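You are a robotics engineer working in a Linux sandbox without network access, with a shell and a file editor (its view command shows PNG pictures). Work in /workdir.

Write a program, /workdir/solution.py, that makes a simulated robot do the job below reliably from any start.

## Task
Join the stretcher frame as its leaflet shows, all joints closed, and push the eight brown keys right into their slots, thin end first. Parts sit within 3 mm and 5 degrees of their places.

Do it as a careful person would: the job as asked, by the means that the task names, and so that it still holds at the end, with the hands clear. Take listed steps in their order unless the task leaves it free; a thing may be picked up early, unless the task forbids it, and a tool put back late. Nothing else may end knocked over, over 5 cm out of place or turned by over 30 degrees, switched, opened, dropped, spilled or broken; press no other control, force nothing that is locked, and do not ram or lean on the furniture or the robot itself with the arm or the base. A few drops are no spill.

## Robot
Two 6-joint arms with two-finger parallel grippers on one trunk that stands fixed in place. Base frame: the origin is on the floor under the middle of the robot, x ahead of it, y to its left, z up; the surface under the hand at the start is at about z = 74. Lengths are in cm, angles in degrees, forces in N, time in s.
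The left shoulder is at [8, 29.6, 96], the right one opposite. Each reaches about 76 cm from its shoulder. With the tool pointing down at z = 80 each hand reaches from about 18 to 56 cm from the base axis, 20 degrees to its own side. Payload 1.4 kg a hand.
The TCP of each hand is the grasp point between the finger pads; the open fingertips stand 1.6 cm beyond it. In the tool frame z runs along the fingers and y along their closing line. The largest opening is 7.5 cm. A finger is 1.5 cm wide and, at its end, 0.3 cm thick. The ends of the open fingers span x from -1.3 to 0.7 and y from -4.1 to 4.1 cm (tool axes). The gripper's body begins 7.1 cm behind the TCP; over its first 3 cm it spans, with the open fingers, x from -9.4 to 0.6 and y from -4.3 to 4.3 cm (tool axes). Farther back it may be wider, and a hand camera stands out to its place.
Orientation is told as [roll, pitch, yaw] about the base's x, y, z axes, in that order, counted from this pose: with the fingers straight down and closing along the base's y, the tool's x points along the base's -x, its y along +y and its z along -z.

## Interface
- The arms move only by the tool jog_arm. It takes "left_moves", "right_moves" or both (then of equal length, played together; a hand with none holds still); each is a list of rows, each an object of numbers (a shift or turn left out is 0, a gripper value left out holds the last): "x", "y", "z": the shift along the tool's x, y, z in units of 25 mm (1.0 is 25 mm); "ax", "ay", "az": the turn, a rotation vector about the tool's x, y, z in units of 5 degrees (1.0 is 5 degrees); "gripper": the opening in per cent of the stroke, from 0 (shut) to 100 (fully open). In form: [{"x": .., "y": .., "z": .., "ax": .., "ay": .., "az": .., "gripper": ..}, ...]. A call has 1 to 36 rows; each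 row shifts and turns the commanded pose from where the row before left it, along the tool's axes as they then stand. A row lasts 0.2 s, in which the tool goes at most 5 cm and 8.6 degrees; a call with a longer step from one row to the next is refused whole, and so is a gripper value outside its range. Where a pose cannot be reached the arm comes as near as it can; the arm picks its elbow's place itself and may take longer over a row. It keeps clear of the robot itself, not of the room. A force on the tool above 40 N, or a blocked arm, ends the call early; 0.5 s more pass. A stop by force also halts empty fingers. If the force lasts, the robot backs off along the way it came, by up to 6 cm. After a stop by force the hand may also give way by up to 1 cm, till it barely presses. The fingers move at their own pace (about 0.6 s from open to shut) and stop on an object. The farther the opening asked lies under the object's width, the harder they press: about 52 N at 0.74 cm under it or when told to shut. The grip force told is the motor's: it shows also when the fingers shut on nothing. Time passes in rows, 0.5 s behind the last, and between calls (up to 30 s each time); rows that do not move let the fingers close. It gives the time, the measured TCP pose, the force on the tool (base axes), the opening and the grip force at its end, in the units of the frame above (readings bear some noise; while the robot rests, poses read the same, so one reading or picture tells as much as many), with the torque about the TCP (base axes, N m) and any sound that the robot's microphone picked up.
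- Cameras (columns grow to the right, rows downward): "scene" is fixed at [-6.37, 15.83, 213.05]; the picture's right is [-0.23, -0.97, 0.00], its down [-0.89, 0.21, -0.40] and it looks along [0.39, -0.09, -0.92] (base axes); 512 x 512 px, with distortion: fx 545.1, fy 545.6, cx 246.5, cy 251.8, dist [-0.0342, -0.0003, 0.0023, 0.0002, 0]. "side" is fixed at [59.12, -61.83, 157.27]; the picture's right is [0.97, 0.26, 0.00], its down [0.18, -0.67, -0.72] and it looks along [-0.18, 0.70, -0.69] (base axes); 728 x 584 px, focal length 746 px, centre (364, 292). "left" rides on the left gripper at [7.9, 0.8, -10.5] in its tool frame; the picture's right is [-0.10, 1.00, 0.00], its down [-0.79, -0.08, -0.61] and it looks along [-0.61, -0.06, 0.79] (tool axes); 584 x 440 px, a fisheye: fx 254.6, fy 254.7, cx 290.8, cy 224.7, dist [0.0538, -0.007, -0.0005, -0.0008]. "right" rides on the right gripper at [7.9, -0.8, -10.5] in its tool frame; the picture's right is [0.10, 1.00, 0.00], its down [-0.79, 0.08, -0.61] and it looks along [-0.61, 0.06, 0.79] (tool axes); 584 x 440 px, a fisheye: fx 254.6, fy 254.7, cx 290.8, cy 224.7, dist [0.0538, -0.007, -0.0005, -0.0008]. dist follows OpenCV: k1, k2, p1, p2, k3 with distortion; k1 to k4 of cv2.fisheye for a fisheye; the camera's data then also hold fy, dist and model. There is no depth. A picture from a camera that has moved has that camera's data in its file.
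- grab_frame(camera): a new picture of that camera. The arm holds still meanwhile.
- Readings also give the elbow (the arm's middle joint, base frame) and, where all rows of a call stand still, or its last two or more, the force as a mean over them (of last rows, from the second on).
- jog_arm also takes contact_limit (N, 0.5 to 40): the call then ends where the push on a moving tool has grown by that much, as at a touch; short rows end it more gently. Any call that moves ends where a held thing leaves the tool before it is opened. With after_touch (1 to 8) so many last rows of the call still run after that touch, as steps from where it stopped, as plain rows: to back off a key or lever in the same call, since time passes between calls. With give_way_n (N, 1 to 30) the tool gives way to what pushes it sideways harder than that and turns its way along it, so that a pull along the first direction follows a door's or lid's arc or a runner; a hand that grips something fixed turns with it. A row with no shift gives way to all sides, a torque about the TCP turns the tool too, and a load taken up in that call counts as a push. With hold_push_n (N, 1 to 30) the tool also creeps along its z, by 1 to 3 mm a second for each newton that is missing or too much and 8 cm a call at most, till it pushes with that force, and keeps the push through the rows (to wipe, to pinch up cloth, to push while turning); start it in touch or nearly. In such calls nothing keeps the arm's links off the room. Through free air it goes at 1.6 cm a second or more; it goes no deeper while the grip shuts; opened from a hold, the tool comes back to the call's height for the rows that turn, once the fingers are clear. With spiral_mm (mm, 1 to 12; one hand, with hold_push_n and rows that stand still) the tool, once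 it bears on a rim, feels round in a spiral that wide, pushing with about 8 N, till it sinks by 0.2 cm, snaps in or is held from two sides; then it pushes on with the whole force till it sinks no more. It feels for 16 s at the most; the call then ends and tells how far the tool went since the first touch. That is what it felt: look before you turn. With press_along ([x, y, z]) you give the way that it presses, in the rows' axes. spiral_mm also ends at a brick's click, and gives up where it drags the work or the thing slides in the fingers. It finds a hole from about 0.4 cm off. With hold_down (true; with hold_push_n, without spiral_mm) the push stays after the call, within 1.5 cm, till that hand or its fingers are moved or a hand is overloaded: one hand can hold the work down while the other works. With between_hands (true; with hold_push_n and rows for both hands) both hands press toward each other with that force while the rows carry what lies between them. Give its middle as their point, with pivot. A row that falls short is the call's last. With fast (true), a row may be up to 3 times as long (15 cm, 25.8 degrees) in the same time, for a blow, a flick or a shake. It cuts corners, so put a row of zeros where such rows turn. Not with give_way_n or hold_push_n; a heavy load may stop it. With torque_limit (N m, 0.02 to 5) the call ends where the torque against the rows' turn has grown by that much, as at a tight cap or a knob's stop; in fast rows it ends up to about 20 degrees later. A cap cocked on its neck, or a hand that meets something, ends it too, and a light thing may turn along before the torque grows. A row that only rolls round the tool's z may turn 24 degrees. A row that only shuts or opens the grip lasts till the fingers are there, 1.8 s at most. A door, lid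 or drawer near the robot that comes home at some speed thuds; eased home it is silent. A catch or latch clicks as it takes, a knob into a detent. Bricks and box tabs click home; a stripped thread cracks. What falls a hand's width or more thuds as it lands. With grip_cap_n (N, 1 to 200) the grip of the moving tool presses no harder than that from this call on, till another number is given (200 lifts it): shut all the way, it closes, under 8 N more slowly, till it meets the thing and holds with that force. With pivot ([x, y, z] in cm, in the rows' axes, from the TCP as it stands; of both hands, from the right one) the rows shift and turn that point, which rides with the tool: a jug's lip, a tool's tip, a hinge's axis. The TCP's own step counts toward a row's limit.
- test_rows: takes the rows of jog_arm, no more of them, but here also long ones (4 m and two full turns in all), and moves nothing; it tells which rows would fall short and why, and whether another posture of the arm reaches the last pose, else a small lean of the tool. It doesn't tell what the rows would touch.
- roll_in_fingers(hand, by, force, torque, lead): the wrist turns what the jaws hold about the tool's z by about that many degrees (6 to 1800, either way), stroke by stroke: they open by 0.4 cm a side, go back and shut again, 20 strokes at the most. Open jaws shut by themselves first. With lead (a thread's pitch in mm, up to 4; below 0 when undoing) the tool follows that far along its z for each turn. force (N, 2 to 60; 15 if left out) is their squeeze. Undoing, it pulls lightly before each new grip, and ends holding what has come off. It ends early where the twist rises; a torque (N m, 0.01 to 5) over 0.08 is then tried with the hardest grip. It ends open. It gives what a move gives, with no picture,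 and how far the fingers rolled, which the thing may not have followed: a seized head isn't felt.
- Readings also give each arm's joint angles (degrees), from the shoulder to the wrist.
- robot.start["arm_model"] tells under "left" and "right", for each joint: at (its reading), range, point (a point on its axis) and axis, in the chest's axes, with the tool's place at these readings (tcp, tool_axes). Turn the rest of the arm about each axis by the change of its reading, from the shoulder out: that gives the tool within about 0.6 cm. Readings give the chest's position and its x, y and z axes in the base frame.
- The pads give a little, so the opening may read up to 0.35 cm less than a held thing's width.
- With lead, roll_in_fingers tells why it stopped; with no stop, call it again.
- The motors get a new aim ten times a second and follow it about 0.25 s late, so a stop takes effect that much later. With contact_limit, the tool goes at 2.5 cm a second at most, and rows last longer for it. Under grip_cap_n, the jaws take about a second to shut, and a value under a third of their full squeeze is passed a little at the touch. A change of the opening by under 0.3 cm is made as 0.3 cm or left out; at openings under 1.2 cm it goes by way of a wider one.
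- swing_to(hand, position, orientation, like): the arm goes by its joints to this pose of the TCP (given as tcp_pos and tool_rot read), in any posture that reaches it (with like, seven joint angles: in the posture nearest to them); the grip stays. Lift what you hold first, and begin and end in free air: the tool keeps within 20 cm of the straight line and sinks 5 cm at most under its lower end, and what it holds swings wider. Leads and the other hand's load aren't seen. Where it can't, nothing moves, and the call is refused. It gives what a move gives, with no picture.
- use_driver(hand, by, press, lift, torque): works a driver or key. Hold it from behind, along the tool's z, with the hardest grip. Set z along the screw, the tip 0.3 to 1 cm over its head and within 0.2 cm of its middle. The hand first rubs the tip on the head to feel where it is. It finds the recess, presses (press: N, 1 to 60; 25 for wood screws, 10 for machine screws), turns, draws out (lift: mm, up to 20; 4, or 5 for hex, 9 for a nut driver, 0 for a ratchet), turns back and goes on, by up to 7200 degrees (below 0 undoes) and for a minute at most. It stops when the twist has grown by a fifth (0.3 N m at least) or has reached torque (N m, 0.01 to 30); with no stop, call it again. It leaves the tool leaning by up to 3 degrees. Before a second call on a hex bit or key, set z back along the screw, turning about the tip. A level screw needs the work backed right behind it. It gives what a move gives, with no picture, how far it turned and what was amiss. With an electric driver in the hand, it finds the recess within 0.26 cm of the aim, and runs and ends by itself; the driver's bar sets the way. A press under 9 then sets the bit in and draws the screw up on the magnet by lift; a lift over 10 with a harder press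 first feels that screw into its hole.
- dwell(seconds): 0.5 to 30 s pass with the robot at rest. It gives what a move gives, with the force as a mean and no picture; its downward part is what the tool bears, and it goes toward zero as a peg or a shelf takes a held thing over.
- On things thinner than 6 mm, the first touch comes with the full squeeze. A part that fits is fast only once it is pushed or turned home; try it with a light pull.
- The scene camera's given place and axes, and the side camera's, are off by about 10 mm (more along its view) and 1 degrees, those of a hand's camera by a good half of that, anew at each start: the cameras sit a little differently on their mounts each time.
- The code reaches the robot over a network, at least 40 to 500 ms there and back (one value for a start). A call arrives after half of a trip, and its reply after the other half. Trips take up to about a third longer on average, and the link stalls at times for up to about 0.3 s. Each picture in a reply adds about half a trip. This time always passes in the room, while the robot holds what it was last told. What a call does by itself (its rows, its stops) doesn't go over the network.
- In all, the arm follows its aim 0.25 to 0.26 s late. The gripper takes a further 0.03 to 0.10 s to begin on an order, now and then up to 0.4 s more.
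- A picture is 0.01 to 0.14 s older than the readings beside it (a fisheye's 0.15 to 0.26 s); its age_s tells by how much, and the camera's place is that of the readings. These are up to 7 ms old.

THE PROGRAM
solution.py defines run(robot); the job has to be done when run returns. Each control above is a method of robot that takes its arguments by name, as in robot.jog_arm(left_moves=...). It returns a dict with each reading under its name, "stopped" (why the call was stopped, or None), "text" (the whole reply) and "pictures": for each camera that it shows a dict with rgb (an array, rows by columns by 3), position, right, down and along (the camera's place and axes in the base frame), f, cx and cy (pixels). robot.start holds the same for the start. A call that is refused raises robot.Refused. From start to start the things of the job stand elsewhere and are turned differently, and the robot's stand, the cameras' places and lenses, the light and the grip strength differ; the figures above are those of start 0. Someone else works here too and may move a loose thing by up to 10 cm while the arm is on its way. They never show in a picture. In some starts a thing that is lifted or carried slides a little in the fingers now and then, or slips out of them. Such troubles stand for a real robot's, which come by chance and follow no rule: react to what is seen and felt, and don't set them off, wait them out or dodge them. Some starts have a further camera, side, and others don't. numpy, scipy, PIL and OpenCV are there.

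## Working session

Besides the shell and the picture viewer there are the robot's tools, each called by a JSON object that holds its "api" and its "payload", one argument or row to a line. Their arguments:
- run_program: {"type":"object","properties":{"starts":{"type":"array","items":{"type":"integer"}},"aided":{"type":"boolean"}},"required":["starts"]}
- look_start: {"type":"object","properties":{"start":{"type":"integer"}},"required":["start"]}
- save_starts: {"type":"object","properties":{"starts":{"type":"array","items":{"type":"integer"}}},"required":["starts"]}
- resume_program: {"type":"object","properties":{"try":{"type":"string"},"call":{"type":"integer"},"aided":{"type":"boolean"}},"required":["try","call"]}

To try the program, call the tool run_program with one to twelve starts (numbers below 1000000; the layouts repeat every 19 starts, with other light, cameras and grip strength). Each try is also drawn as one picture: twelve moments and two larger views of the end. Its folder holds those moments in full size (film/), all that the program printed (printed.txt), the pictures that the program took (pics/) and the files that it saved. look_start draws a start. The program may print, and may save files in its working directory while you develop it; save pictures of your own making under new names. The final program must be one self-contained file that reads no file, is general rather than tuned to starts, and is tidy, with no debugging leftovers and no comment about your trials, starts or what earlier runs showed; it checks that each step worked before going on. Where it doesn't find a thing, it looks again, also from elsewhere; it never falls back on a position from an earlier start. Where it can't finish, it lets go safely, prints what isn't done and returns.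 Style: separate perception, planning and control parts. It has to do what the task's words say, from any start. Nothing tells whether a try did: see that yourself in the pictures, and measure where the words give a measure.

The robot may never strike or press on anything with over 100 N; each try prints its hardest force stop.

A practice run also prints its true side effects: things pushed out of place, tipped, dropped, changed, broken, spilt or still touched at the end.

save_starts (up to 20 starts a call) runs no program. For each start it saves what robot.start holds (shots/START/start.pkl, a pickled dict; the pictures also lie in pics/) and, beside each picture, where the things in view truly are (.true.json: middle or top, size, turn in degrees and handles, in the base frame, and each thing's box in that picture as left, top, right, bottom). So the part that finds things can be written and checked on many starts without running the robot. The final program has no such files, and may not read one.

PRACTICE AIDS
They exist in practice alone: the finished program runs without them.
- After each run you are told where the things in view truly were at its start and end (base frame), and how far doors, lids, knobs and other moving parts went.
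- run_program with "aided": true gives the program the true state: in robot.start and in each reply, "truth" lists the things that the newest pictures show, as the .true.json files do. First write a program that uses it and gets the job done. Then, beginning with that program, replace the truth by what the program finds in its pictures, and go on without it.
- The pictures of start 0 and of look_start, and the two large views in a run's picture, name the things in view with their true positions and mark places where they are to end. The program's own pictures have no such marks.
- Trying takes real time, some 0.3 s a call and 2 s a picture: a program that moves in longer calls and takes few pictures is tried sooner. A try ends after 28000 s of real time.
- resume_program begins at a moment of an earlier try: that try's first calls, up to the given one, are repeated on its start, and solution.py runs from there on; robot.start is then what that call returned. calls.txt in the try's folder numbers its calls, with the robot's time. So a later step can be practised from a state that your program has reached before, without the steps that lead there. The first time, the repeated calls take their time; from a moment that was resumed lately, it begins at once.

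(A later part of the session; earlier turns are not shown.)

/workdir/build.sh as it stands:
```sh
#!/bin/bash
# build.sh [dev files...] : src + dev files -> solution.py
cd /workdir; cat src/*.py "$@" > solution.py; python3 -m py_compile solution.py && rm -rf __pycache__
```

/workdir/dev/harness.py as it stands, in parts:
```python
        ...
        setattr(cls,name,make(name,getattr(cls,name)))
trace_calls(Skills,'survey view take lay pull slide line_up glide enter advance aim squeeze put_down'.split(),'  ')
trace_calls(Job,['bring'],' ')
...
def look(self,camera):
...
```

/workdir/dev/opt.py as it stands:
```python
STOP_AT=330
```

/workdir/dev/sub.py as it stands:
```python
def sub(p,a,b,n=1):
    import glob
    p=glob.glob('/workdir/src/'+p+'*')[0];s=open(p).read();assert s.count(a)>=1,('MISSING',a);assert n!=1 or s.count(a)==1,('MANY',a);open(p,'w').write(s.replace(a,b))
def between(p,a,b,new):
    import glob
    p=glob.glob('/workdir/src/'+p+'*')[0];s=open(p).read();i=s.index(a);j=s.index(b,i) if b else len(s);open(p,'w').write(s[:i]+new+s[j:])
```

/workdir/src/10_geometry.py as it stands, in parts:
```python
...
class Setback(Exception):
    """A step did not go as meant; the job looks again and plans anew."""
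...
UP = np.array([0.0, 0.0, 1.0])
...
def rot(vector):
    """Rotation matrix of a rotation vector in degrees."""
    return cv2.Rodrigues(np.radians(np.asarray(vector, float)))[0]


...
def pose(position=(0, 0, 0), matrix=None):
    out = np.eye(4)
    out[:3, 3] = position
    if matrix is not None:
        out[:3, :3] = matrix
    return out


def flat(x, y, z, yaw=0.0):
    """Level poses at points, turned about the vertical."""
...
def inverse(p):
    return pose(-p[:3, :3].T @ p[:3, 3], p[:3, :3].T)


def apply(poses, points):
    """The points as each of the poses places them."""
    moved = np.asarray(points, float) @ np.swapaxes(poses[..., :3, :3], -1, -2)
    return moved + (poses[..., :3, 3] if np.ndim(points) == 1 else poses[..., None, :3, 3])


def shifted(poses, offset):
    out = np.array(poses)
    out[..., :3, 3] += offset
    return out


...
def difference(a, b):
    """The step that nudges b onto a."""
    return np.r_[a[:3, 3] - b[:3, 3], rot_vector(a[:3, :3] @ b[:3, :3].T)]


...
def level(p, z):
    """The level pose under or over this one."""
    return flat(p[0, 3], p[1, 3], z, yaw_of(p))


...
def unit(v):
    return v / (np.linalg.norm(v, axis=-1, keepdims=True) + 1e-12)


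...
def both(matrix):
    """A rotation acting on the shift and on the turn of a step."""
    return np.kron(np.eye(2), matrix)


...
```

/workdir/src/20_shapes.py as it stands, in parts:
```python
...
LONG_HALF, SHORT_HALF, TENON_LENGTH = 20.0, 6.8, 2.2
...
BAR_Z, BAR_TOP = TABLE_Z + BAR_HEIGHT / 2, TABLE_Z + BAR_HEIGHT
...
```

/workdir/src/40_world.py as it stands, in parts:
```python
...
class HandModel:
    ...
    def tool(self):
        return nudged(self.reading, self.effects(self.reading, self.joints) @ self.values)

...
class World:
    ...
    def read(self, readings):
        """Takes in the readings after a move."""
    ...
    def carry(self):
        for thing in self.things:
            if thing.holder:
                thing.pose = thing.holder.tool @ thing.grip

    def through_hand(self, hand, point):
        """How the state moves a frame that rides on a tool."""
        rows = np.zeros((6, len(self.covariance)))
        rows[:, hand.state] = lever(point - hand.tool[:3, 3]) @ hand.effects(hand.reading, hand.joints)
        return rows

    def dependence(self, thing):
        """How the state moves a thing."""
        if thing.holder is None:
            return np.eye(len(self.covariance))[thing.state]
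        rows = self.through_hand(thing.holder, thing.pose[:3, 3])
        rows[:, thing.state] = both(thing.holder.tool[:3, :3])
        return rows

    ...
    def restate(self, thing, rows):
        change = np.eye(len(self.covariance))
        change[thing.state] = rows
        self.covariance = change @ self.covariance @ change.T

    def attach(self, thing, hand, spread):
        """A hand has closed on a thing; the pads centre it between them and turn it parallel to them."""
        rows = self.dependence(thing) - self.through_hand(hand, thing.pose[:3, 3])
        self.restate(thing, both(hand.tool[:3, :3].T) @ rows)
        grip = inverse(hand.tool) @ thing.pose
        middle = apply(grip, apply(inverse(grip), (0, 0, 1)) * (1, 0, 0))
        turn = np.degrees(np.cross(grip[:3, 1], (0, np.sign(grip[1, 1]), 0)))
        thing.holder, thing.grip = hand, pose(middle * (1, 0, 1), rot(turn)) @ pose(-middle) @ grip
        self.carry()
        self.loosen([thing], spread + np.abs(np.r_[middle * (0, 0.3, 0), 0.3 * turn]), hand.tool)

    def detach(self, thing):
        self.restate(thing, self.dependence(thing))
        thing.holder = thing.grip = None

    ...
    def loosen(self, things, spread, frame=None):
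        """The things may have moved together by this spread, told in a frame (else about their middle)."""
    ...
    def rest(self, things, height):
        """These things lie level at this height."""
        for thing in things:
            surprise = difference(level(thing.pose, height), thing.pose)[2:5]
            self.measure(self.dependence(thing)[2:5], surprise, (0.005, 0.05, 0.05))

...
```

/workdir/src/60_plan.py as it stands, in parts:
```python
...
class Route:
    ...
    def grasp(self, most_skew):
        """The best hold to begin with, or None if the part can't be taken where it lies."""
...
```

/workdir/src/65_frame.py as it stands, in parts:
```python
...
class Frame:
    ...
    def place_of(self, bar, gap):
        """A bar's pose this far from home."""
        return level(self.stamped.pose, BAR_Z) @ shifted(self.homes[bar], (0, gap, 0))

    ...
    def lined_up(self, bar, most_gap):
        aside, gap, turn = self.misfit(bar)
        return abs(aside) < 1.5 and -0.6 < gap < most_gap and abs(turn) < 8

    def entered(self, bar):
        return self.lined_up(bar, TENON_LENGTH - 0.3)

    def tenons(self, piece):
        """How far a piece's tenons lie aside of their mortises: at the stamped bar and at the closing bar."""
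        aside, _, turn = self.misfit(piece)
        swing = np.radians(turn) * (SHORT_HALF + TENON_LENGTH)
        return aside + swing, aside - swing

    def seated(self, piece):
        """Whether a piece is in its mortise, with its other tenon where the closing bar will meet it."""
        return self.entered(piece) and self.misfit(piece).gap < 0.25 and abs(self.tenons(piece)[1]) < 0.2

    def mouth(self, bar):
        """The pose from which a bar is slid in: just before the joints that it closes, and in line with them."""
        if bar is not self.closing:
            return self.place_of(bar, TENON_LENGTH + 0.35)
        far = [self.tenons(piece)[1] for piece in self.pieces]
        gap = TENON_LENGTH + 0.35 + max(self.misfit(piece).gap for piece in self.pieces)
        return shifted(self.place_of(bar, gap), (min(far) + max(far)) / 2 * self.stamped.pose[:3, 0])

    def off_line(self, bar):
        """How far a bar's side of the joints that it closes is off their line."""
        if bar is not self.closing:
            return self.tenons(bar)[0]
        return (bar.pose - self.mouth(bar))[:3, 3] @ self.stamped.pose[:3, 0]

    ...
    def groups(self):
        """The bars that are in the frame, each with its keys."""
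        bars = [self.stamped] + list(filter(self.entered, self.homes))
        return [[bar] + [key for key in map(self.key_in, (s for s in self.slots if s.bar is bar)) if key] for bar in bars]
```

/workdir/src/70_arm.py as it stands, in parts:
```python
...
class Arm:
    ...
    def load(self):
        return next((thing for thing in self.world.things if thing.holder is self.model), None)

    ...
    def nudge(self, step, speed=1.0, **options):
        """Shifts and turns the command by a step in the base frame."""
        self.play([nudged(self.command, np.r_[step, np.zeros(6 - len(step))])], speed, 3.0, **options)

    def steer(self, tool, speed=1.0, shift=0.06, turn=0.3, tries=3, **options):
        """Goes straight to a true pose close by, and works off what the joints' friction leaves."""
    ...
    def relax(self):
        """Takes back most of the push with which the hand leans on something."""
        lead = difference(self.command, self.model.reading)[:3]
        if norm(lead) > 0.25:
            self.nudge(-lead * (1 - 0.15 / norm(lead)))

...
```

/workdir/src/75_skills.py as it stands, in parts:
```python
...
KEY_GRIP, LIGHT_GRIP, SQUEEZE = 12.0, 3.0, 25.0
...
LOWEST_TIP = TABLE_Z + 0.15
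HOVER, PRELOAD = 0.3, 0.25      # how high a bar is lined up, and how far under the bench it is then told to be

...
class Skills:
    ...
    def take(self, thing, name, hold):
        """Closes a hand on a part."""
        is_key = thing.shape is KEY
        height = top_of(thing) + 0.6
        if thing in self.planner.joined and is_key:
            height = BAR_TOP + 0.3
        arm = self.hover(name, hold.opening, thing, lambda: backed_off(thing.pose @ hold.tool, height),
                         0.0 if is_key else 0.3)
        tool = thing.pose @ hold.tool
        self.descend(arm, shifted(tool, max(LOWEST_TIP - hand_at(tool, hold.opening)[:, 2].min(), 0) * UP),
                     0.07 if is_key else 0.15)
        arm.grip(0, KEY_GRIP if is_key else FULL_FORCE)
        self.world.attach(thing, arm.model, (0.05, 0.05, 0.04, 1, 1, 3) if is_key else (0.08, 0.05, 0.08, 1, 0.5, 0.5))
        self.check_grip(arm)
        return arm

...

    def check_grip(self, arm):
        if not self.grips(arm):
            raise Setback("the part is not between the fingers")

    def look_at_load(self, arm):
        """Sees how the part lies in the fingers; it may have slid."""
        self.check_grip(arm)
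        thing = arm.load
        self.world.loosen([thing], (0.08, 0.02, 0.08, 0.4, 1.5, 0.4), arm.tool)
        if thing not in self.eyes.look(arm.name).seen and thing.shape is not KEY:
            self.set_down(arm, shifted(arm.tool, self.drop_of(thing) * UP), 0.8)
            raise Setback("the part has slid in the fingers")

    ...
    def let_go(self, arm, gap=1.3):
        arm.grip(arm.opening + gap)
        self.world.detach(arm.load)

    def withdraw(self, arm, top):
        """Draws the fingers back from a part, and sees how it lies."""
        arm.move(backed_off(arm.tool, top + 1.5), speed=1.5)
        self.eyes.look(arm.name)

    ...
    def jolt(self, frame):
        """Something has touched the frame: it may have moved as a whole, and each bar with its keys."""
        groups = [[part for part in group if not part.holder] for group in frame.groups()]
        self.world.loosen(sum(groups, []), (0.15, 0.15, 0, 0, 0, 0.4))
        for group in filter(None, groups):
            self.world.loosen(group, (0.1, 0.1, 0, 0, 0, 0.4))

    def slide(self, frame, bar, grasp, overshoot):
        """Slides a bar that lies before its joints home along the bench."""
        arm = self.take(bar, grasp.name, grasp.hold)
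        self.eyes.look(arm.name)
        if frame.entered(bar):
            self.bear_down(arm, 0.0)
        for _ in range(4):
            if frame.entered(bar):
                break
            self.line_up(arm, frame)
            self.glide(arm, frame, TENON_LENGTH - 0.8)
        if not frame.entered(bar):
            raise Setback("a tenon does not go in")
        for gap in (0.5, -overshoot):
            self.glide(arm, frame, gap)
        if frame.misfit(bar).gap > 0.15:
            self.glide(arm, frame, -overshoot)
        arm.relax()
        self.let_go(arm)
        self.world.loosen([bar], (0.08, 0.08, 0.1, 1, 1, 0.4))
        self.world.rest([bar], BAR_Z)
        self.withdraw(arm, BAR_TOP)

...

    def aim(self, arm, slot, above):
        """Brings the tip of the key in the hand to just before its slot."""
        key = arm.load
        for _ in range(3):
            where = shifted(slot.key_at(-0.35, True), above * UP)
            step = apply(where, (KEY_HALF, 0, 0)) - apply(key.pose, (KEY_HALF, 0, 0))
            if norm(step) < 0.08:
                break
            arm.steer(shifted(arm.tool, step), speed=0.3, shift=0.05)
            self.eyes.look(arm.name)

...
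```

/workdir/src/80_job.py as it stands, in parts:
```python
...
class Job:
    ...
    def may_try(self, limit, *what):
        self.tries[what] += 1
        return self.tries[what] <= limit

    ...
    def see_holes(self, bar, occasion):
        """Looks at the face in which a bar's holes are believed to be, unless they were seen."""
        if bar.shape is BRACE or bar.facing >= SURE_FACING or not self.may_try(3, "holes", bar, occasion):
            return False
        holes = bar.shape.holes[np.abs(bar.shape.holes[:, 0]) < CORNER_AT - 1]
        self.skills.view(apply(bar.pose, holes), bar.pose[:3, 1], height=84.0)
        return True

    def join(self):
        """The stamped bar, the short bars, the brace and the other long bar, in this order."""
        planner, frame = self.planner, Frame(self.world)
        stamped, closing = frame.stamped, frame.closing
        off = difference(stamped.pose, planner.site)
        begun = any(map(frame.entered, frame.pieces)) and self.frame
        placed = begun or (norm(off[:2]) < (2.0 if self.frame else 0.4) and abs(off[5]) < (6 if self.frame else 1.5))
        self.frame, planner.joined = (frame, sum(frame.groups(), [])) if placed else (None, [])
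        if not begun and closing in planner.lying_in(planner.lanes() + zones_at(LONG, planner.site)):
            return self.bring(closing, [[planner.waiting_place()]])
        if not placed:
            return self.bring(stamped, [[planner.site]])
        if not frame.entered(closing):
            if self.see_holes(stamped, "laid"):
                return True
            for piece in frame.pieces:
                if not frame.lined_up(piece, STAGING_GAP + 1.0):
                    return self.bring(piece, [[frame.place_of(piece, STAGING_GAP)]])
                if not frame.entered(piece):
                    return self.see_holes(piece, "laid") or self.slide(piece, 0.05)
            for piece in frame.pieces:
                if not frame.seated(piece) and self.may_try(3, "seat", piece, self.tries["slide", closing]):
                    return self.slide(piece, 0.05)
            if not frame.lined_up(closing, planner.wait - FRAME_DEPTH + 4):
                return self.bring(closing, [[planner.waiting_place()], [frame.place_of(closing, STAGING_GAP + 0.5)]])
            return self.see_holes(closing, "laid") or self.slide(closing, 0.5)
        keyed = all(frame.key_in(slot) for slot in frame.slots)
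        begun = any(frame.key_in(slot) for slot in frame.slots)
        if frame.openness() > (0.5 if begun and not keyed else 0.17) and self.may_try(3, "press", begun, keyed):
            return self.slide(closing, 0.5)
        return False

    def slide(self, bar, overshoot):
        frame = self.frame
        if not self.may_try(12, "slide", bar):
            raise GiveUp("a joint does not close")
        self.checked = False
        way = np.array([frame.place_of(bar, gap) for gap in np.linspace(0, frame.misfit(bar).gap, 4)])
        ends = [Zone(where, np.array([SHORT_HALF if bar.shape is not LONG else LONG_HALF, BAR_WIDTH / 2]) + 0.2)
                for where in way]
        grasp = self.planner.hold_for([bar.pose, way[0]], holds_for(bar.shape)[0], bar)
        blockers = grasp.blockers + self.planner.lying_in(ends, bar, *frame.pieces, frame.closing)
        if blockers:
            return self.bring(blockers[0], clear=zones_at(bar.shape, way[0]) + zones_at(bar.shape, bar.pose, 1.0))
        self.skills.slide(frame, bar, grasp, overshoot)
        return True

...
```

```bash
cd /workdir && cat > /tmp/e2.py <<'EOF'
import sys;sys.path.insert(0,'dev')
from sub import *
between('40','    def attach(self, thing, hand, spread):','    def detach(','''    def attach(self, thing, hand):
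        """From now on the thing moves with the hand."""
        rows = self.dependence(thing) - self.through_hand(hand, thing.pose[:3, 3])
        self.restate(thing, both(hand.tool[:3, :3].T) @ rows)
        thing.holder, thing.grip = hand, inverse(hand.tool) @ thing.pose

    def seat(self, thing, spread):
        """The pads have closed on a thing: they centre it between them and turn it parallel to them."""
        grip = thing.grip
        middle = apply(grip, apply(inverse(grip), (0, 0, 1)) * (1, 0, 0))
        turn = np.degrees(np.cross(grip[:3, 1], (0, np.sign(grip[1, 1]), 0)))
        thing.grip = pose(middle * (1, 0, 1), rot(turn)) @ pose(-middle) @ grip
        self.carry()
        self.loosen([thing], spread + np.abs(np.r_[middle * (0, 0.3, 0), 0.3 * turn]), thing.holder.tool)

''')
sub('75','''        self.world.attach(thing, arm.model, (0.05, 0.05, 0.04, 1, 1, 3) if is_key else (0.08, 0.05, 0.08, 1, 0.5, 0.5))
''','''        self.world.attach(thing, arm.model)
        self.world.seat(thing, (0.05, 0.05, 0.04, 1, 1, 3) if is_key else (0.04, 0.05, 0.08, 1, 0.5, 0.5))
''')
between('65','    def seated(self, piece):','    def mouth(','''    def astray(self):
        """The piece, if any, whose free tenon the closing bar would miss."""
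        far = {piece: self.tenons(piece)[1] for piece in self.pieces}
        worst = max(far, key=lambda piece: abs(far[piece] - np.median([0, *far.values()])))
        if max(far.values()) - min(far.values()) > 0.22 or abs(far[worst]) > 0.45:
            return worst
        return next((piece for piece in self.pieces if self.misfit(piece).gap > 0.7), None)

    def keep_solid(self):
        """Parts can't lie in each other: moves the believed pieces to between the long bars."""
        _, gap, turn = self.misfit(self.closing)
        for piece in filter(self.entered, self.pieces):
            room = gap + np.radians(turn) * self.homes[piece][0, 3] if self.entered(self.closing) else np.inf
            now = self.misfit(piece).gap
            if not piece.holder:
                piece.pose = shifted(piece.pose, (np.clip(now, 0, max(room, 0)) - now) * self.stamped.pose[:3, 1])

''')
between('75','    def slide(self, frame, bar, grasp, overshoot):','    def aim(self','''    def slide(self, frame, bar, grasp):
        """Slides a bar that lies before its joints home along the bench."""
        arm = self.take(bar, grasp.name, grasp.hold)
        floor = arm.model.reading[2, 3]
        self.eyes.look(arm.name)
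        if frame.entered(bar):
            self.ease(arm, frame, floor)
        for _ in range(4):
            if not frame.entered(bar):
                self.line_up(arm, frame, floor)
                self.ease(arm, frame, floor)
                self.glide(arm, frame, TENON_LENGTH - 0.8)
        if not frame.entered(bar):
            raise Setback("a tenon does not go in")
        end = -0.4 if bar is frame.closing else -0.03
        for gap in (0.5, end, end):
            if frame.misfit(bar).gap > max(gap, 0) + 0.12:
                self.glide(arm, frame, gap)
        arm.relax()
        if bar is not frame.closing:
            self.straighten(arm, frame)
        self.let_go(arm)
        self.world.loosen([bar], (0.05, 0.05, 0.1, 1, 1, 0.3))
        self.world.rest([bar], BAR_Z)
        self.withdraw(arm, BAR_TOP)

    def line_up(self, arm, frame, floor):
        """Sets the bar in the hand down right before its joints. floor is the height read while it lies on the bench."""
        bar, bias = arm.load, 0.0
        if arm.opening > 2 * bar.shape.half[1] + 0.1 or arm.command[2, 3] < floor - PRELOAD / 2:
            arm.nudge(0.3 * frame.stamped.pose[:3, 1], 0.3)
            arm.relax()
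            arm.grip(0)
            self.world.seat(bar, (0.04, 0.02, 0.08, 0.3, 0.5, 0.3))
        for _ in range(3):
            for _ in range(3):
                where = shifted(frame.mouth(bar), HOVER * UP - bias * frame.stamped.pose[:3, 0])
                arm.steer(where @ inverse(bar.grip), speed=0.6, turn=0.25)
                self.look_at_load(arm, 0.02)
                if abs(frame.off_line(bar) + bias) < 0.08:
                    break
            aimed = frame.off_line(bar)
            arm.nudge((floor - PRELOAD - arm.command[2, 3]) * UP, 0.3)
            self.settle(arm)
            if abs(frame.off_line(bar)) < 0.12:
                break
            bias = np.clip(frame.off_line(bar) - aimed, -0.2, 0.2)
            arm.nudge((PRELOAD + HOVER) * UP)

    def ease(self, arm, frame, floor):
        """Loosens the grip, so that the bar lies flat on the bench whatever the wrist does.

        A piece is then kept pressed down lightly; the closing bar is left free, to be pushed by one finger.
        """
        bar = arm.load
        if bar is frame.closing:
            arm.nudge((floor - 0.1 - arm.command[2, 3]) * UP)
            self.let_go(arm, 0.4)
            self.world.rest([bar], BAR_Z)
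            way, slack = -frame.stamped.pose[:3, 1], arm.opening / 2 - bar.shape.half[1]
            arm.nudge((slack + 0.1) * way, 0.2)
            bar.pose = shifted(bar.pose, max((arm.tool - bar.pose)[:3, 3] @ way - slack, 0) * way)
            self.world.attach(bar, arm.model)
            self.world.loosen([bar], (0.02, 0.05, 0, 0, 0, 0.3), arm.tool)
        else:
            if arm.command[2, 3] > floor - PRELOAD / 2:
                arm.nudge((floor - PRELOAD - arm.command[2, 3]) * UP, 0.3)
            arm.grip(0, LIGHT_GRIP)
            self.settle(arm)

    def settle(self, arm):
        self.world.loosen([arm.load], (0.015, 0.02, 0.1, 1, 2, 0.3), arm.tool)
        self.world.rest([arm.load], BAR_Z)

    def step_to(self, arm, where):
        """The level step of the tool that takes the bar in it to a pose."""
        return difference(where @ inverse(level(arm.load.pose, BAR_Z)) @ arm.tool, arm.tool)

    def glide(self, arm, frame, gap):
        """Moves the bar in the hand over the bench till it is this far from home, and sees where it has got to."""
        bar, start, stamped = arm.load, arm.load.pose, frame.stamped
        way, across = -unit(stamped.pose[:3, 1] * (1, 1, 0)), unit(stamped.pose[:3, 0] * (1, 1, 0))
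        for _ in range(10):
            step, misfit = self.step_to(arm, frame.place_of(bar, gap)), frame.misfit(bar)
            ahead = misfit.gap - gap
            if ahead < 0.06:
                break
            stride = 0.25 if misfit.gap > TENON_LENGTH - 0.1 else 0.6
            aside = -0.5 * np.clip(frame.off_line(bar), -0.3, 0.3)
            turn = 0 if bar is frame.closing else 0.4 * step[5]
            arm.nudge(np.r_[min(ahead, stride) * way + aside * across, 0, 0, turn], 0.25)
            self.settle(arm)
        pushed = [stamped] if bar is not frame.closing else [part for part in sum(frame.groups(), []) if part is not bar]
        for part in pushed:
            part.pose = shifted(part.pose, max(-frame.misfit(bar).gap, 0) * way) if part is not stamped else part.pose
        stamped.pose = shifted(stamped.pose, max(-frame.misfit(bar).gap, 0) * way)
        self.world.loosen(pushed, (0.05, 0.3, 0, 0, 0, 0.8), stamped.pose)
        self.jolt(frame)
        self.eyes.look(arm.name)
        frame.keep_solid()
        if stamped.lost:
            raise Setback("the frame has moved")

    def straighten(self, arm, frame):
        """Swings a piece that is home about its joint till it stands square."""
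        piece = arm.load
        for _ in range(3):
            near, far = frame.tenons(piece)
            if abs(far) < 0.07:
                break
            joint = frame.place_of(piece, 0)[:3, 3] - (SHORT_HALF + 1) * frame.stamped.pose[:3, 1]
            swing = pose(joint) @ flat(0, 0, 0, np.degrees(far / (2 * SHORT_HALF + 3.2))) @ pose(-joint)
            arm.nudge(self.step_to(arm, swing @ level(piece.pose, BAR_Z)), 0.3)
            self.settle(arm)

''')
sub('75','''        pushed = [stamped] if bar is not frame.closing else [part for part in sum(frame.groups(), []) if part is not bar]
        for part in pushed:
            part.pose = shifted(part.pose, max(-frame.misfit(bar).gap, 0) * way) if part is not stamped else part.pose
        stamped.pose = shifted(stamped.pose, max(-frame.misfit(bar).gap, 0) * way)
''','''        pushed = [part for group in frame.groups() if group[0] is not bar for part in group]
        pushed, beyond = pushed if bar is frame.closing else [stamped], max(-frame.misfit(bar).gap, 0)
        frame.keep_solid()
        for part in pushed:
            part.pose = shifted(part.pose, beyond * way)
''')
sub('75',"bar, start, stamped = arm.load, arm.load.pose, frame.stamped","bar, stamped = arm.load, frame.stamped")
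sub('75','''    def look_at_load(self, arm):''','''    def look_at_load(self, arm, doubt=0.08):''')
sub('75','''(0.08, 0.02, 0.08, 0.4, 1.5, 0.4), arm.tool)
        if thing''','''doubt * np.array([1, 0.25, 1, 5, 20, 5]), arm.tool)
        if thing''')
sub('75','HOVER, PRELOAD = 0.3, 0.25 ','HOVER, PRELOAD = 0.3, 0.35 ')
sub('75',"0.45\n\n    def check_grip","0.6\n\n    def check_grip")
between('80','''                if not frame.entered(piece):
                    return self.see''','''            if not frame.lined_up(closing''','''                if not frame.entered(piece):
                    return self.see_holes(piece, "laid") or self.slide(piece)
            piece = frame.astray()
            if piece and self.may_try(3, "straighten", piece, self.tries["slide", closing]):
                return self.slide(piece)
''')
sub('80','self.slide(closing, 0.5)','self.slide(closing)',2)
sub('80','def slide(self, bar, overshoot):','def slide(self, bar):')
sub('80','grasp, overshoot)','grasp)')
sub('80','''        stamped, closing = frame.stamped, frame.closing
''','''        stamped, closing = frame.stamped, frame.closing
        frame.keep_solid()
''')
s=open('dev/harness.py').read()
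s=s.replace("line_up glide","line_up ease straighten glide")
open('dev/harness.py','w').write(s)
EOF
python3 /tmp/e2.py; echo "RESUME='/workdir/runs/026_start3/ck/0258.pkl';STOP_AT=420" > dev/opt.py && ./build.sh dev/harness.py dev/opt.py; grep -n "attach\|def look" dev/fake.py
```

```text
36:    def look(c): looks[0]+=1
```

{"api": "resume_program", "payload": {
  "try": "026_start3",
  "call": 258,
  "aided": true
}}

```text
start 3: the program ran to its end; ended at 617 s after 179 calls; force stops 0; side effects: none; picture: runs/027_start3/film.png
truly, at the start (base frame, cm): stamped stretcher bar middle [54.6, 14.2, 75.7], turned -89.0 degrees; long stretcher bar middle [25.6, 5.6, 75.7], turned 88.0 degrees; short stretcher bar middle [39.2, 13.3, 75.7], turned 83.0 degrees; short stretcher bar middle [34.6, 39.1, 75.7], turned -111.0 degrees; cross brace middle [55.2, 39.6, 75.7], turned -93.0 degrees; canvas key middle [36.1, -10.6, 75.9], turned 177.0 degrees; canvas key middle [35.7, -18.6, 75.9], turned 177.0 degrees; canvas key middle [41.3, -10.9, 75.9], turned 177.0 degrees; canvas key middle [40.9, -18.9, 75.9], turned 177.0 degrees; canvas key middle [46.5, -11.2, 75.9], turned 177.0 degrees; canvas key middle [46.1, -19.2, 75.9], turned 177.0 degrees; canvas key middle [51.7, -11.5, 75.9], turned 177.0 degrees; canvas key middle [51.3, -19.5, 75.9], turned 177.0 degrees; paint box middle [43.8, -47.0, 75.3], turned -90.0 degrees; green small tube middle [44.4, -40.4, 75.4], turned -90.0 degrees; yellow small tube middle [44.4, -53.6, 75.4], turned 90.0 degrees
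truly, at the end (base frame, cm): stamped stretcher bar middle [49.4, 17.3, 75.7], turned -90.0 degrees; long stretcher bar middle [32.5, 17.2, 75.7], turned 91.0 degrees; short stretcher bar middle [41.1, -1.1, 75.7], turned 90.0 degrees; short stretcher bar middle [40.7, 35.7, 75.7], turned -90.0 degrees; cross brace middle [40.9, 17.3, 75.7], turned -90.0 degrees; canvas key middle [36.1, -10.6, 75.9], turned 177.0 degrees; canvas key middle [35.7, -18.6, 75.9], turned 177.0 degrees; canvas key middle [47.6, 30.5, 75.7], turned -90.0 degrees; canvas key middle [40.9, -18.9, 75.9], turned 177.0 degrees; canvas key middle [28.7, -10.3, 74.2], turned 179.0 degrees; canvas key middle [46.1, -19.2, 75.9], turned 177.0 degrees; canvas key middle [51.7, -11.5, 75.9], turned 177.0 degrees; canvas key middle [51.3, -19.5, 75.9], turned 177.0 degrees; dipper cup middle [29.0, 56.5, 75.7], turned 90.0 degrees; dipper cup middle [37.0, 56.5, 75.7], turned 90.0 degrees; star knob middle [36.5, 65.0, 74.7], turned 90.0 degrees
Stopped: dev stop
Not done: 7 of the keys are not right in.
```

```bash
cd /workdir; cat > dev/f.sh <<'EOF'
#!/bin/bash
# f.sh run from to : compact log between STEP numbers
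awk -v a=$2 -v b=${3:-99999} '/^STEP/{on=($2>=a&&$2<b)} on' /workdir/runs/$1*/log.txt | sed 's/ r0:[0-9/!]*//; s/ S \[\([0-9. -]*\) 7[0-9.]*|[^ ]* [^ ]* / S[\1 /; s/ t=[0-9.]* p=/ /; s/ g=.*[0-9] $//' | cut -c1-200
EOF
chmod +x dev/f.sh; dev/f.sh 027 0 | grep -v "^    look" | head -120
```

```text
STEP 258 t=370.9 s3[ 0.1   0.07 -0.22] s5[-0.03  0.02  0.03] b4[-0.01  0.18  0.43] L2[-0.74  6.89  1.73] keys 
  slide L2[21.21 18.07 75.70|-0.2 -0.0 -90.1] left hold(at3.1 flip0 p0 sk0) c0.2
  take L2[21.21 18.07 75.70|-0.2 -0.0 -90.1] left hold(at3.1 flip0 p0 sk0)
      #259 l n=16 [22.92, 12.6, 81.14] r=[1.9, -2.8, -94.2] F=[0.3, -1.5, 0.1] w=4.79
      #261 l n=3 [23.26, 12.48, 79.81] r=[2.2, -3.1, -94.4] F=[0.2, -0.3, 1.2] w=4.79
      #262 l n=1 [23.12, 12.5, 79.65] r=[2.0, -2.8, -94.7] F=[0.5, 0.1, 1.0] w=4.79
      #263 l n=8 [23.13, 12.47, 76.15] r=[1.9, -2.6, -94.7] F=[-1.6, 1.1, 1.3] w=4.79
      #264 l n=2 [23.2, 12.5, 76.12] r=[2.0, -2.7, -94.5] F=[-0.6, -1.0, -0.1] w=3.19
      held L2 [21.24 18.07 75.70|-0.0 0.1 -90.1] grip [3.21 -0.03 0.38|-179.8 -0.0 179.7] T[23.5, 17.3, 75.7] 89.0 misfit [-0.74  6.87  1.74] off -0.73 S[44.92 18.05 88.2]
  line_up left 76.12
      #266 l n=11 [27.45, 13.07, 76.42] r=[2.9, -2.7, -96.1] F=[-0.4, 0.6, -1.7] w=3.19
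      #267 l n=1 [27.39, 13.17, 76.37] r=[2.4, -2.3, -96.3] F=[-0.4, 0.9, -2.2] w=3.19
      #268 l n=1 [27.53, 13.14, 76.46] r=[2.5, -2.3, -96.3] F=[-0.4, 0.4, -1.2] w=3.19
      held L2 [25.55 18.56 76.02|0.1 -0.0 -91.9] grip [3.21 -0.03 0.39|-179.8 -0.0 179.7] T[27.8, 17.7, 76.0] 88.0 misfit [-0.13  2.59 -0.02] off -0.10 S[44.93 18.05 88.1]
      #270 l n=1 [27.32, 13.38, 76.35] r=[2.2, -2.1, -96.3] F=[0.4, -0.6, -2.1] w=3.19
      #271 l n=1 [27.39, 13.3, 76.41] r=[2.2, -2.4, -96.2] F=[-0.9, -0.7, -3.0] w=3.19
      #272 l n=1 [27.52, 13.15, 76.48] r=[2.3, -2.5, -96.2] F=[0.0, -0.2, -1.8] w=3.19
      held L2 [25.52 18.59 76.02|-0.0 -0.1 -91.8] grip [3.21 -0.03 0.39|-179.8 -0.0 179.7] T[27.7, 17.7, 76.0] 88.0 misfit [-0.1   2.63  0.13] off -0.07 S[44.94 18.04 88.1]
      #274 l n=6 [27.45, 13.29, 76.03] r=[2.1, -2.3, -96.2] F=[-3.2, -0.9, 17.6] w=3.19
  ease left 76.12
      #275 l n=1 [27.45, 13.28, 76.07] r=[2.2, -2.3, -96.2] F=[-0.7, -0.8, 11.6] w=3.19
      #276 l n=2 [27.41, 13.35, 75.97] r=[2.1, -2.2, -96.4] F=[-0.1, 0.5, 1.6] w=3.59
      #277 l n=3 [27.57, 13.32, 75.89] r=[2.3, -2.2, -96.5] F=[-0.6, 0.7, -0.3] w=3.59
  glide left 1.4000000000000001
      #278 l n=3 [27.73, 13.3, 75.91] r=[2.1, -2.0, -96.3] F=[-1.2, 0.3, 0.7] w=3.59
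      #279 l n=3 [27.97, 13.32, 75.93] r=[2.0, -2.0, -96.0] F=[-2.7, 0.5, 1.4] w=3.6
      #280 l n=3 [28.14, 13.27, 75.97] r=[1.9, -1.9, -96.0] F=[-2.5, 0.0, 1.4] w=3.59
      #281 l n=3 [28.3, 13.26, 75.97] r=[1.8, -1.9, -95.9] F=[-2.0, 1.1, 1.0] w=3.6
      #282 l n=5 [28.99, 13.16, 76.0] r=[1.9, -1.9, -95.9] F=[-1.7, -0.2, 1.7] w=3.6
      held L2 [26.65 18.58 75.70|-0.0 0.0 -89.4] grip [3.23 -0.31 0.33|-179.3 0.4 177.6] T[28.8, 17.7, 75.7] 90.0 misfit [-0.12  1.59  2.63] off -0.17 S[45.02 18.05 88.0]
  glide left 0.5
      #284 l n=5 [29.51, 13.27, 75.98] r=[1.7, -1.9, -95.9] F=[-1.9, 0.4, 1.4] w=3.6
      #285 l n=5 [30.0, 13.25, 75.99] r=[1.7, -1.9, -95.9] F=[-2.5, 1.6, 0.7] w=3.6
      #286 l n=1 [30.14, 13.28, 75.92] r=[1.6, -1.9, -95.8] F=[-2.6, 0.8, 1.5] w=3.6
      held L2 [27.83 18.69 75.70|-0.0 -0.0 -90.8] grip [3.24 -0.24 0.24|-178.9 0.4 179.1] T[30.0, 17.7, 75.7] 89.0 misfit [0.07 0.42 1.13] off -0.02 S[45.04 18.04 88.1]
  glide left -0.4
      #288 l n=5 [30.47, 13.33, 75.95] r=[1.1, -1.8, -95.8] F=[-3.3, 1.0, 0.3] w=3.61
      #289 l n=5 [30.86, 13.32, 75.96] r=[0.7, -1.9, -95.7] F=[-3.1, 1.0, 0.5] w=3.6
      #290 l n=2 [30.91, 13.38, 75.94] r=[0.4, -1.9, -95.6] F=[-3.4, 0.1, 0.8] w=3.61
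      #291 l n=1 [30.91, 13.38, 75.94] r=[0.4, -1.9, -95.6] F=[-3.2, 0.4, 1.0] w=3.61
      #292 l n=1 [30.92, 13.38, 75.93] r=[0.3, -1.8, -95.6] F=[-3.3, 0.9, 1.9] w=3.61
      #293 l n=1 [30.94, 13.37, 75.91] r=[0.1, -1.7, -95.5] F=[-4.6, 1.1, 0.4] w=3.61
      held L2 [28.59 18.75 75.70|-0.0 -0.0 -91.1] grip [3.24 -0.23 0.27|-177.3 0.6 179.7] T[30.7, 17.7, 75.7] 88.0 misfit [0.2  0.16 0.33] off 0.10 S[45.54 18.11 88.5]
  glide left -0.4
      #295 l n=5 [31.65, 13.21, 75.95] r=[0.3, -1.8, -95.5] F=[-4.2, 0.8, 1.9] w=3.61
      held L2 [29.25 18.57 75.70|0.0 0.0 -90.5] grip [3.24 -0.26 0.29|-177.5 0.4 179.1] T[31.4, 17.5, 75.7] 89.0 misfit [0.18 0.14 0.22] off 0.07 S[46.18 18.17 89.3]
      #297 l n=2 [31.5, 13.13, 75.87] r=[1.9, -2.3, -96.0] F=[0.1, -0.5, -1.1] w=3.59
      #298 l n=2 [31.46, 13.17, 75.86] r=[1.8, -2.3, -96.1] F=[0.7, -1.0, 0.7] w=4.88
      #299 l n=7 [31.43, 12.92, 80.44] r=[1.7, -2.3, -96.5] F=[0.0, 0.0, -0.2] w=4.9
STEP 300 t=421.0 s3[ 0.12  0.01 -0.48] s5[ 0.03  0.02 -0.02] b4[ 0.03  0.01 -0.04] L2[0.26 0.11 0.15] keys 
  slide L2[29.21 18.64 75.70|-0.0 0.0 -90.4] left hold(at3.1 flip0 p0 sk0) c0.2
  take L2[29.21 18.64 75.70|-0.0 0.0 -90.4] left hold(at3.1 flip0 p0 sk0)
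      #301 l n=1 [31.25, 12.98, 81.08] r=[2.6, -2.2, -95.1] F=[-1.2, 1.6, 0.5] w=4.9
      #303 l n=3 [31.17, 13.38, 79.87] r=[2.5, -2.1, -94.6] F=[0.3, -0.7, 1.1] w=4.9
      #304 l n=1 [31.34, 13.33, 79.7] r=[2.8, -2.3, -94.5] F=[0.3, 0.4, 0.5] w=4.9
      #306 l n=1 [31.38, 13.45, 79.49] r=[2.5, -2.1, -94.3] F=[-1.2, 1.0, -0.6] w=4.9
      #307 l n=1 [31.46, 13.44, 79.59] r=[2.8, -1.8, -94.6] F=[0.1, -0.5, -0.7] w=4.9
      #308 l n=8 [31.4, 13.43, 76.25] r=[2.8, -2.0, -94.6] F=[-0.8, -0.8, 1.3] w=4.9
      #309 l n=1 [31.38, 13.37, 76.17] r=[2.8, -1.9, -94.6] F=[-1.5, 1.1, 0.8] w=4.9
      #310 l n=2 [31.4, 13.35, 76.22] r=[2.6, -1.9, -94.8] F=[-1.1, 0.9, -0.4] w=3.19
      held L2 [29.24 18.63 75.70|0.3 0.1 -90.5] grip [3.10 -0.01 0.48|-179.7 0.1 179.8] T[31.4, 17.5, 75.7] 89.0 misfit [0.27 0.12 0.13] off 0.16 S[46.15 18.18 89.4]
  ease left 76.22
      #312 l n=1 [31.39, 13.32, 76.2] r=[2.6, -1.9, -94.8] F=[-1.9, 1.9, 2.6] w=3.19
      #313 l n=2 [31.36, 13.4, 76.09] r=[2.9, -2.1, -94.7] F=[0.2, -0.7, -0.4] w=3.59
      #314 l n=3 [31.61, 13.34, 76.16] r=[3.1, -2.3, -94.6] F=[-2.4, 0.9, 0.5] w=3.59
  glide left -0.4
      #315 l n=5 [31.73, 13.44, 76.07] r=[1.8, -1.8, -94.3] F=[-3.2, 0.4, 0.4] w=3.61
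      #316 l n=4 [31.98, 13.38, 76.15] r=[1.3, -1.7, -94.2] F=[-3.5, 0.8, 0.6] w=3.61
      #317 l n=2 [32.0, 13.39, 76.13] r=[0.9, -1.5, -94.2] F=[-3.5, 1.1, 0.8] w=3.61
      #318 l n=2 [32.19, 13.34, 76.13] r=[0.8, -1.4, -94.2] F=[-3.7, 0.8, 0.0] w=3.61
      held L2 [29.73 18.62 75.70|-0.0 0.0 -89.9] grip [3.19 -0.22 0.50|-178.0 0.8 179.7] T[31.9, 17.4, 75.7] 90.0 misfit [0.4  0.15 0.24] off 0.26 S[46.68 18.17 89.9]
  glide left -0.4
      #320 l n=5 [32.56, 13.2, 76.08] r=[0.8, -1.5, -94.1] F=[-4.5, 2.3, 0.6] w=3.61
      #321 l n=2 [32.85, 13.02, 76.06] r=[0.9, -1.6, -94.1] F=[-2.6, 1.3, 1.5] w=3.61
      held L2 [30.35 18.30 75.70|0.0 0.0 -89.1] grip [3.19 -0.26 0.42|-178.1 0.6 179.0] T[32.5, 17.2, 75.7] 91.0 misfit [0.25 0.11 0.1 ] off 0.13 S[47.27 18.27 90.8]
      #323 l n=2 [32.68, 12.84, 75.94] r=[2.4, -2.3, -94.6] F=[2.4, -0.8, -1.1] w=3.59
      #324 l n=2 [32.78, 12.83, 75.96] r=[2.4, -2.3, -94.9] F=[1.1, -1.0, -1.2] w=4.9
      #325 l n=7 [32.67, 12.61, 80.44] r=[2.3, -2.3, -95.2] F=[0.3, -0.7, -0.5] w=4.9
STEP 326 t=448.8 s3[ 0.11  0.03 -0.46] s5[ 0.   -0.01  0.25] b4[0.05 0.01 0.09] L2[0.14 0.1  0.03] keys 
 bring k11[39.43 -10.08 75.87|-0.0 -0.0 -92.6]
  take k11[39.43 -10.08 75.87|-0.0 -0.0 -92.6] right hold(at-2.1 flip1 p0 sk0)
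      #327 l n=21 [20.01, 52.23, 97.11] r=[3.3, -0.9, -4.8] F=[0.8, 0.1, 0.0] w=4.9
      #328 r n=25 [41.4, -8.85, 79.87] r=[0.2, -0.7, 85.8] F=[-0.4, -1.4, 0.6] w=3.22
      #330 r n=4 [41.29, -8.83, 78.09] r=[0.4, -0.3, 86.0] F=[-1.4, -1.2, 0.6] w=3.22
      #331 r n=1 [41.31, -8.81, 78.13] r=[0.4, -0.3, 86.0] F=[-0.5, -1.0, -0.3] w=3.22
      #334 r n=3 [41.3, -8.74, 77.34] r=[0.4, -0.3, 86.1] F=[0.0, 0.1, 1.0] w=3.22
      #335 r n=1 [41.32, -8.83, 77.11] r=[0.5, -0.6, 85.9] F=[0.4, 0.1, 1.2] w=3.22
      #336 r n=1 [41.31, -8.83, 77.11] r=[0.5, -0.5, 86.1] F=[0.3, 0.9, 0.1] w=3.22
      #337 r n=6 [41.31, -8.84, 77.08] r=[0.5, -0.5, 86.4] F=[0.5, 0.2, 0.6] w=1.7
      #338 r n=4 [41.25, -8.93, 78.28] r=[0.6, -0.4, 86.3] F=[0.8, 0.3, -1.5] w=1.7
      held k11 [39.31 -10.18 76.99|-0.2 -0.5 -91.9] grip [2.15 -0.02 1.36|180.0 0.4 -0.4] T[41.3, -11.0, 77.1] 178.0
      #340 r n=9 [28.51, -8.24, 76.87] r=[0.6, -0.7, 88.3] F=[0.6, -0.9, 0.6] w=1.7
      held k11 [26.75 -9.70 75.66|-0.1 -2.2 -90.1] grip [2.09 -0.01 1.37|179.9 2.4 -0.4] T[28.8, -10.5, 75.7] 180.0
  lay right [26.70 -9.60 74.25|0.0 0.0 -90.0]
      #342 r n=2 [28.39, -8.26, 76.9] r=[0.6, -2.8, 88.0] F=[1.3, 0.7, -1.4] w=1.7
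      #343 r n=1 [28.5, -8.29, 76.91] r=[0.6, -2.9, 88.2] F=[0.0, 0.2, -1.4] w=1.7
      #344 r n=4 [28.54, -8.09, 75.83] r=[0.4, -3.0, 88.5] F=[0.2, -0.6, 1.2] w=1.7
      #345 r n=1 [28.56, -8.18, 75.66] r=[0.4, -3.0, 88.5] F=[0.7, 0.9, 5.0] w=1.7
      #346 r n=2 [28.7, -8.12, 75.71] r=[-0.1, -3.0, 88.5] F=[-0.2, -0.7, -1.0] w=3.0
      #347 r n=3 [28.59, -8.17, 77.44] r=[-0.2, -2.8, 88.6] F=[1.6, 1.3, -0.9] w=3.0
      #349 r n=5 [28.56, -8.21, 80.26] r=[-0.2, -2.8, 88.7] F=[0.5, 1.0, -0.6] w=3.0
STEP 350 t=484.6 s3[ 0.09  0.01 -0.51] s5[-0.03  0.01  0.09] b4[ 0.03 -0.01  0.19] L2[0.   0.03 0.23] keys 
 bring k11[26.77 -9.51 74.25|0.0 -0.0 -89.3]
  take k11[26.77 -9.51 74.25|0.0 -0.0 -89.3] left hold(at-1.9 flip0 p0 sk0)
      #351 r n=24 [19.56, -52.43, 96.67] r=[0.3, 0.0, -1.2] F=[0.1, -0.7, 0.1] w=3.0
      #352 l n=31 [28.13, -10.32, 78.7] r=[1.7, -3.4, -93.5] F=[-0.4, 1.5, 0.3] w=3.19
      #354 l n=4 [28.13, -10.12, 76.93] r=[1.7, -3.5, -93.3] F=[0.6, -2.3, -0.5] w=3.19
      #355 l n=1 [28.2, -10.37, 77.08] r=[1.9, -3.7, -93.3] F=[-1.8, 2.1, -0.6] w=3.19
      #356 l n=1 [28.19, -10.25, 77.13] r=[1.6, -3.7, -93.3] F=[-0.7, 2.3, 1.0] w=3.19
      #358 l n=1 [28.28, -10.25, 77.21] r=[1.7, -3.7, -93.2] F=[0.7, -0.5, 0.0] w=3.19
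      #360 l n=3 [28.23, -10.15, 76.39] r=[1.6, -3.7, -93.2] F=[-0.7, 2.0, 0.0] w=3.19
      #361 l n=1 [28.34, -10.26, 76.32] r=[1.7, -3.7, -93.1] F=[-1.1, 2.2, 0.6] w=3.19
      #362 l n=1 [28.3, -10.39, 76.25] r=[1.7, -3.8, -93.2] F=[-0.3, -0.4, 1.0] w=3.19
      #363 l n=6 [28.28, -10.34, 76.2] r=[1.6, -3.9, -93.1] F=[-0.8, -0.5, 0.9] w=1.7
      #364 l n=4 [28.23, -10.42, 77.35] r=[1.5, -3.8, -93.2] F=[-0.3, 0.5, -0.8] w=1.7
      held k11 [26.77 -9.53 75.31|-0.2 0.6 -89.7] grip [-1.80 -0.01 1.52|-180.0 -0.6 -179.5] T[28.8, -10.3, 75.3] -180.0
      #366 l n=23 [42.04, 30.17, 77.8] r=[0.6, -3.7, -3.4] F=[-1.6, -0.3, -0.7] w=1.7
      held k11 [41.60 30.96 76.42|0.0 0.1 -0.1] grip [-1.81 -0.01 1.53|-180.0 -0.8 -179.4] T[43.9, 30.1, 76.4] -90.0 tip [-1.22 -0.49  0.74] open 0.06
  enter left slot(S1,13.2)
      #368 l n=1 [42.0, 30.63, 77.84] r=[0.7, -3.9, -2.4] F=[-1.7, -0.2, -0.1] w=1.7
```

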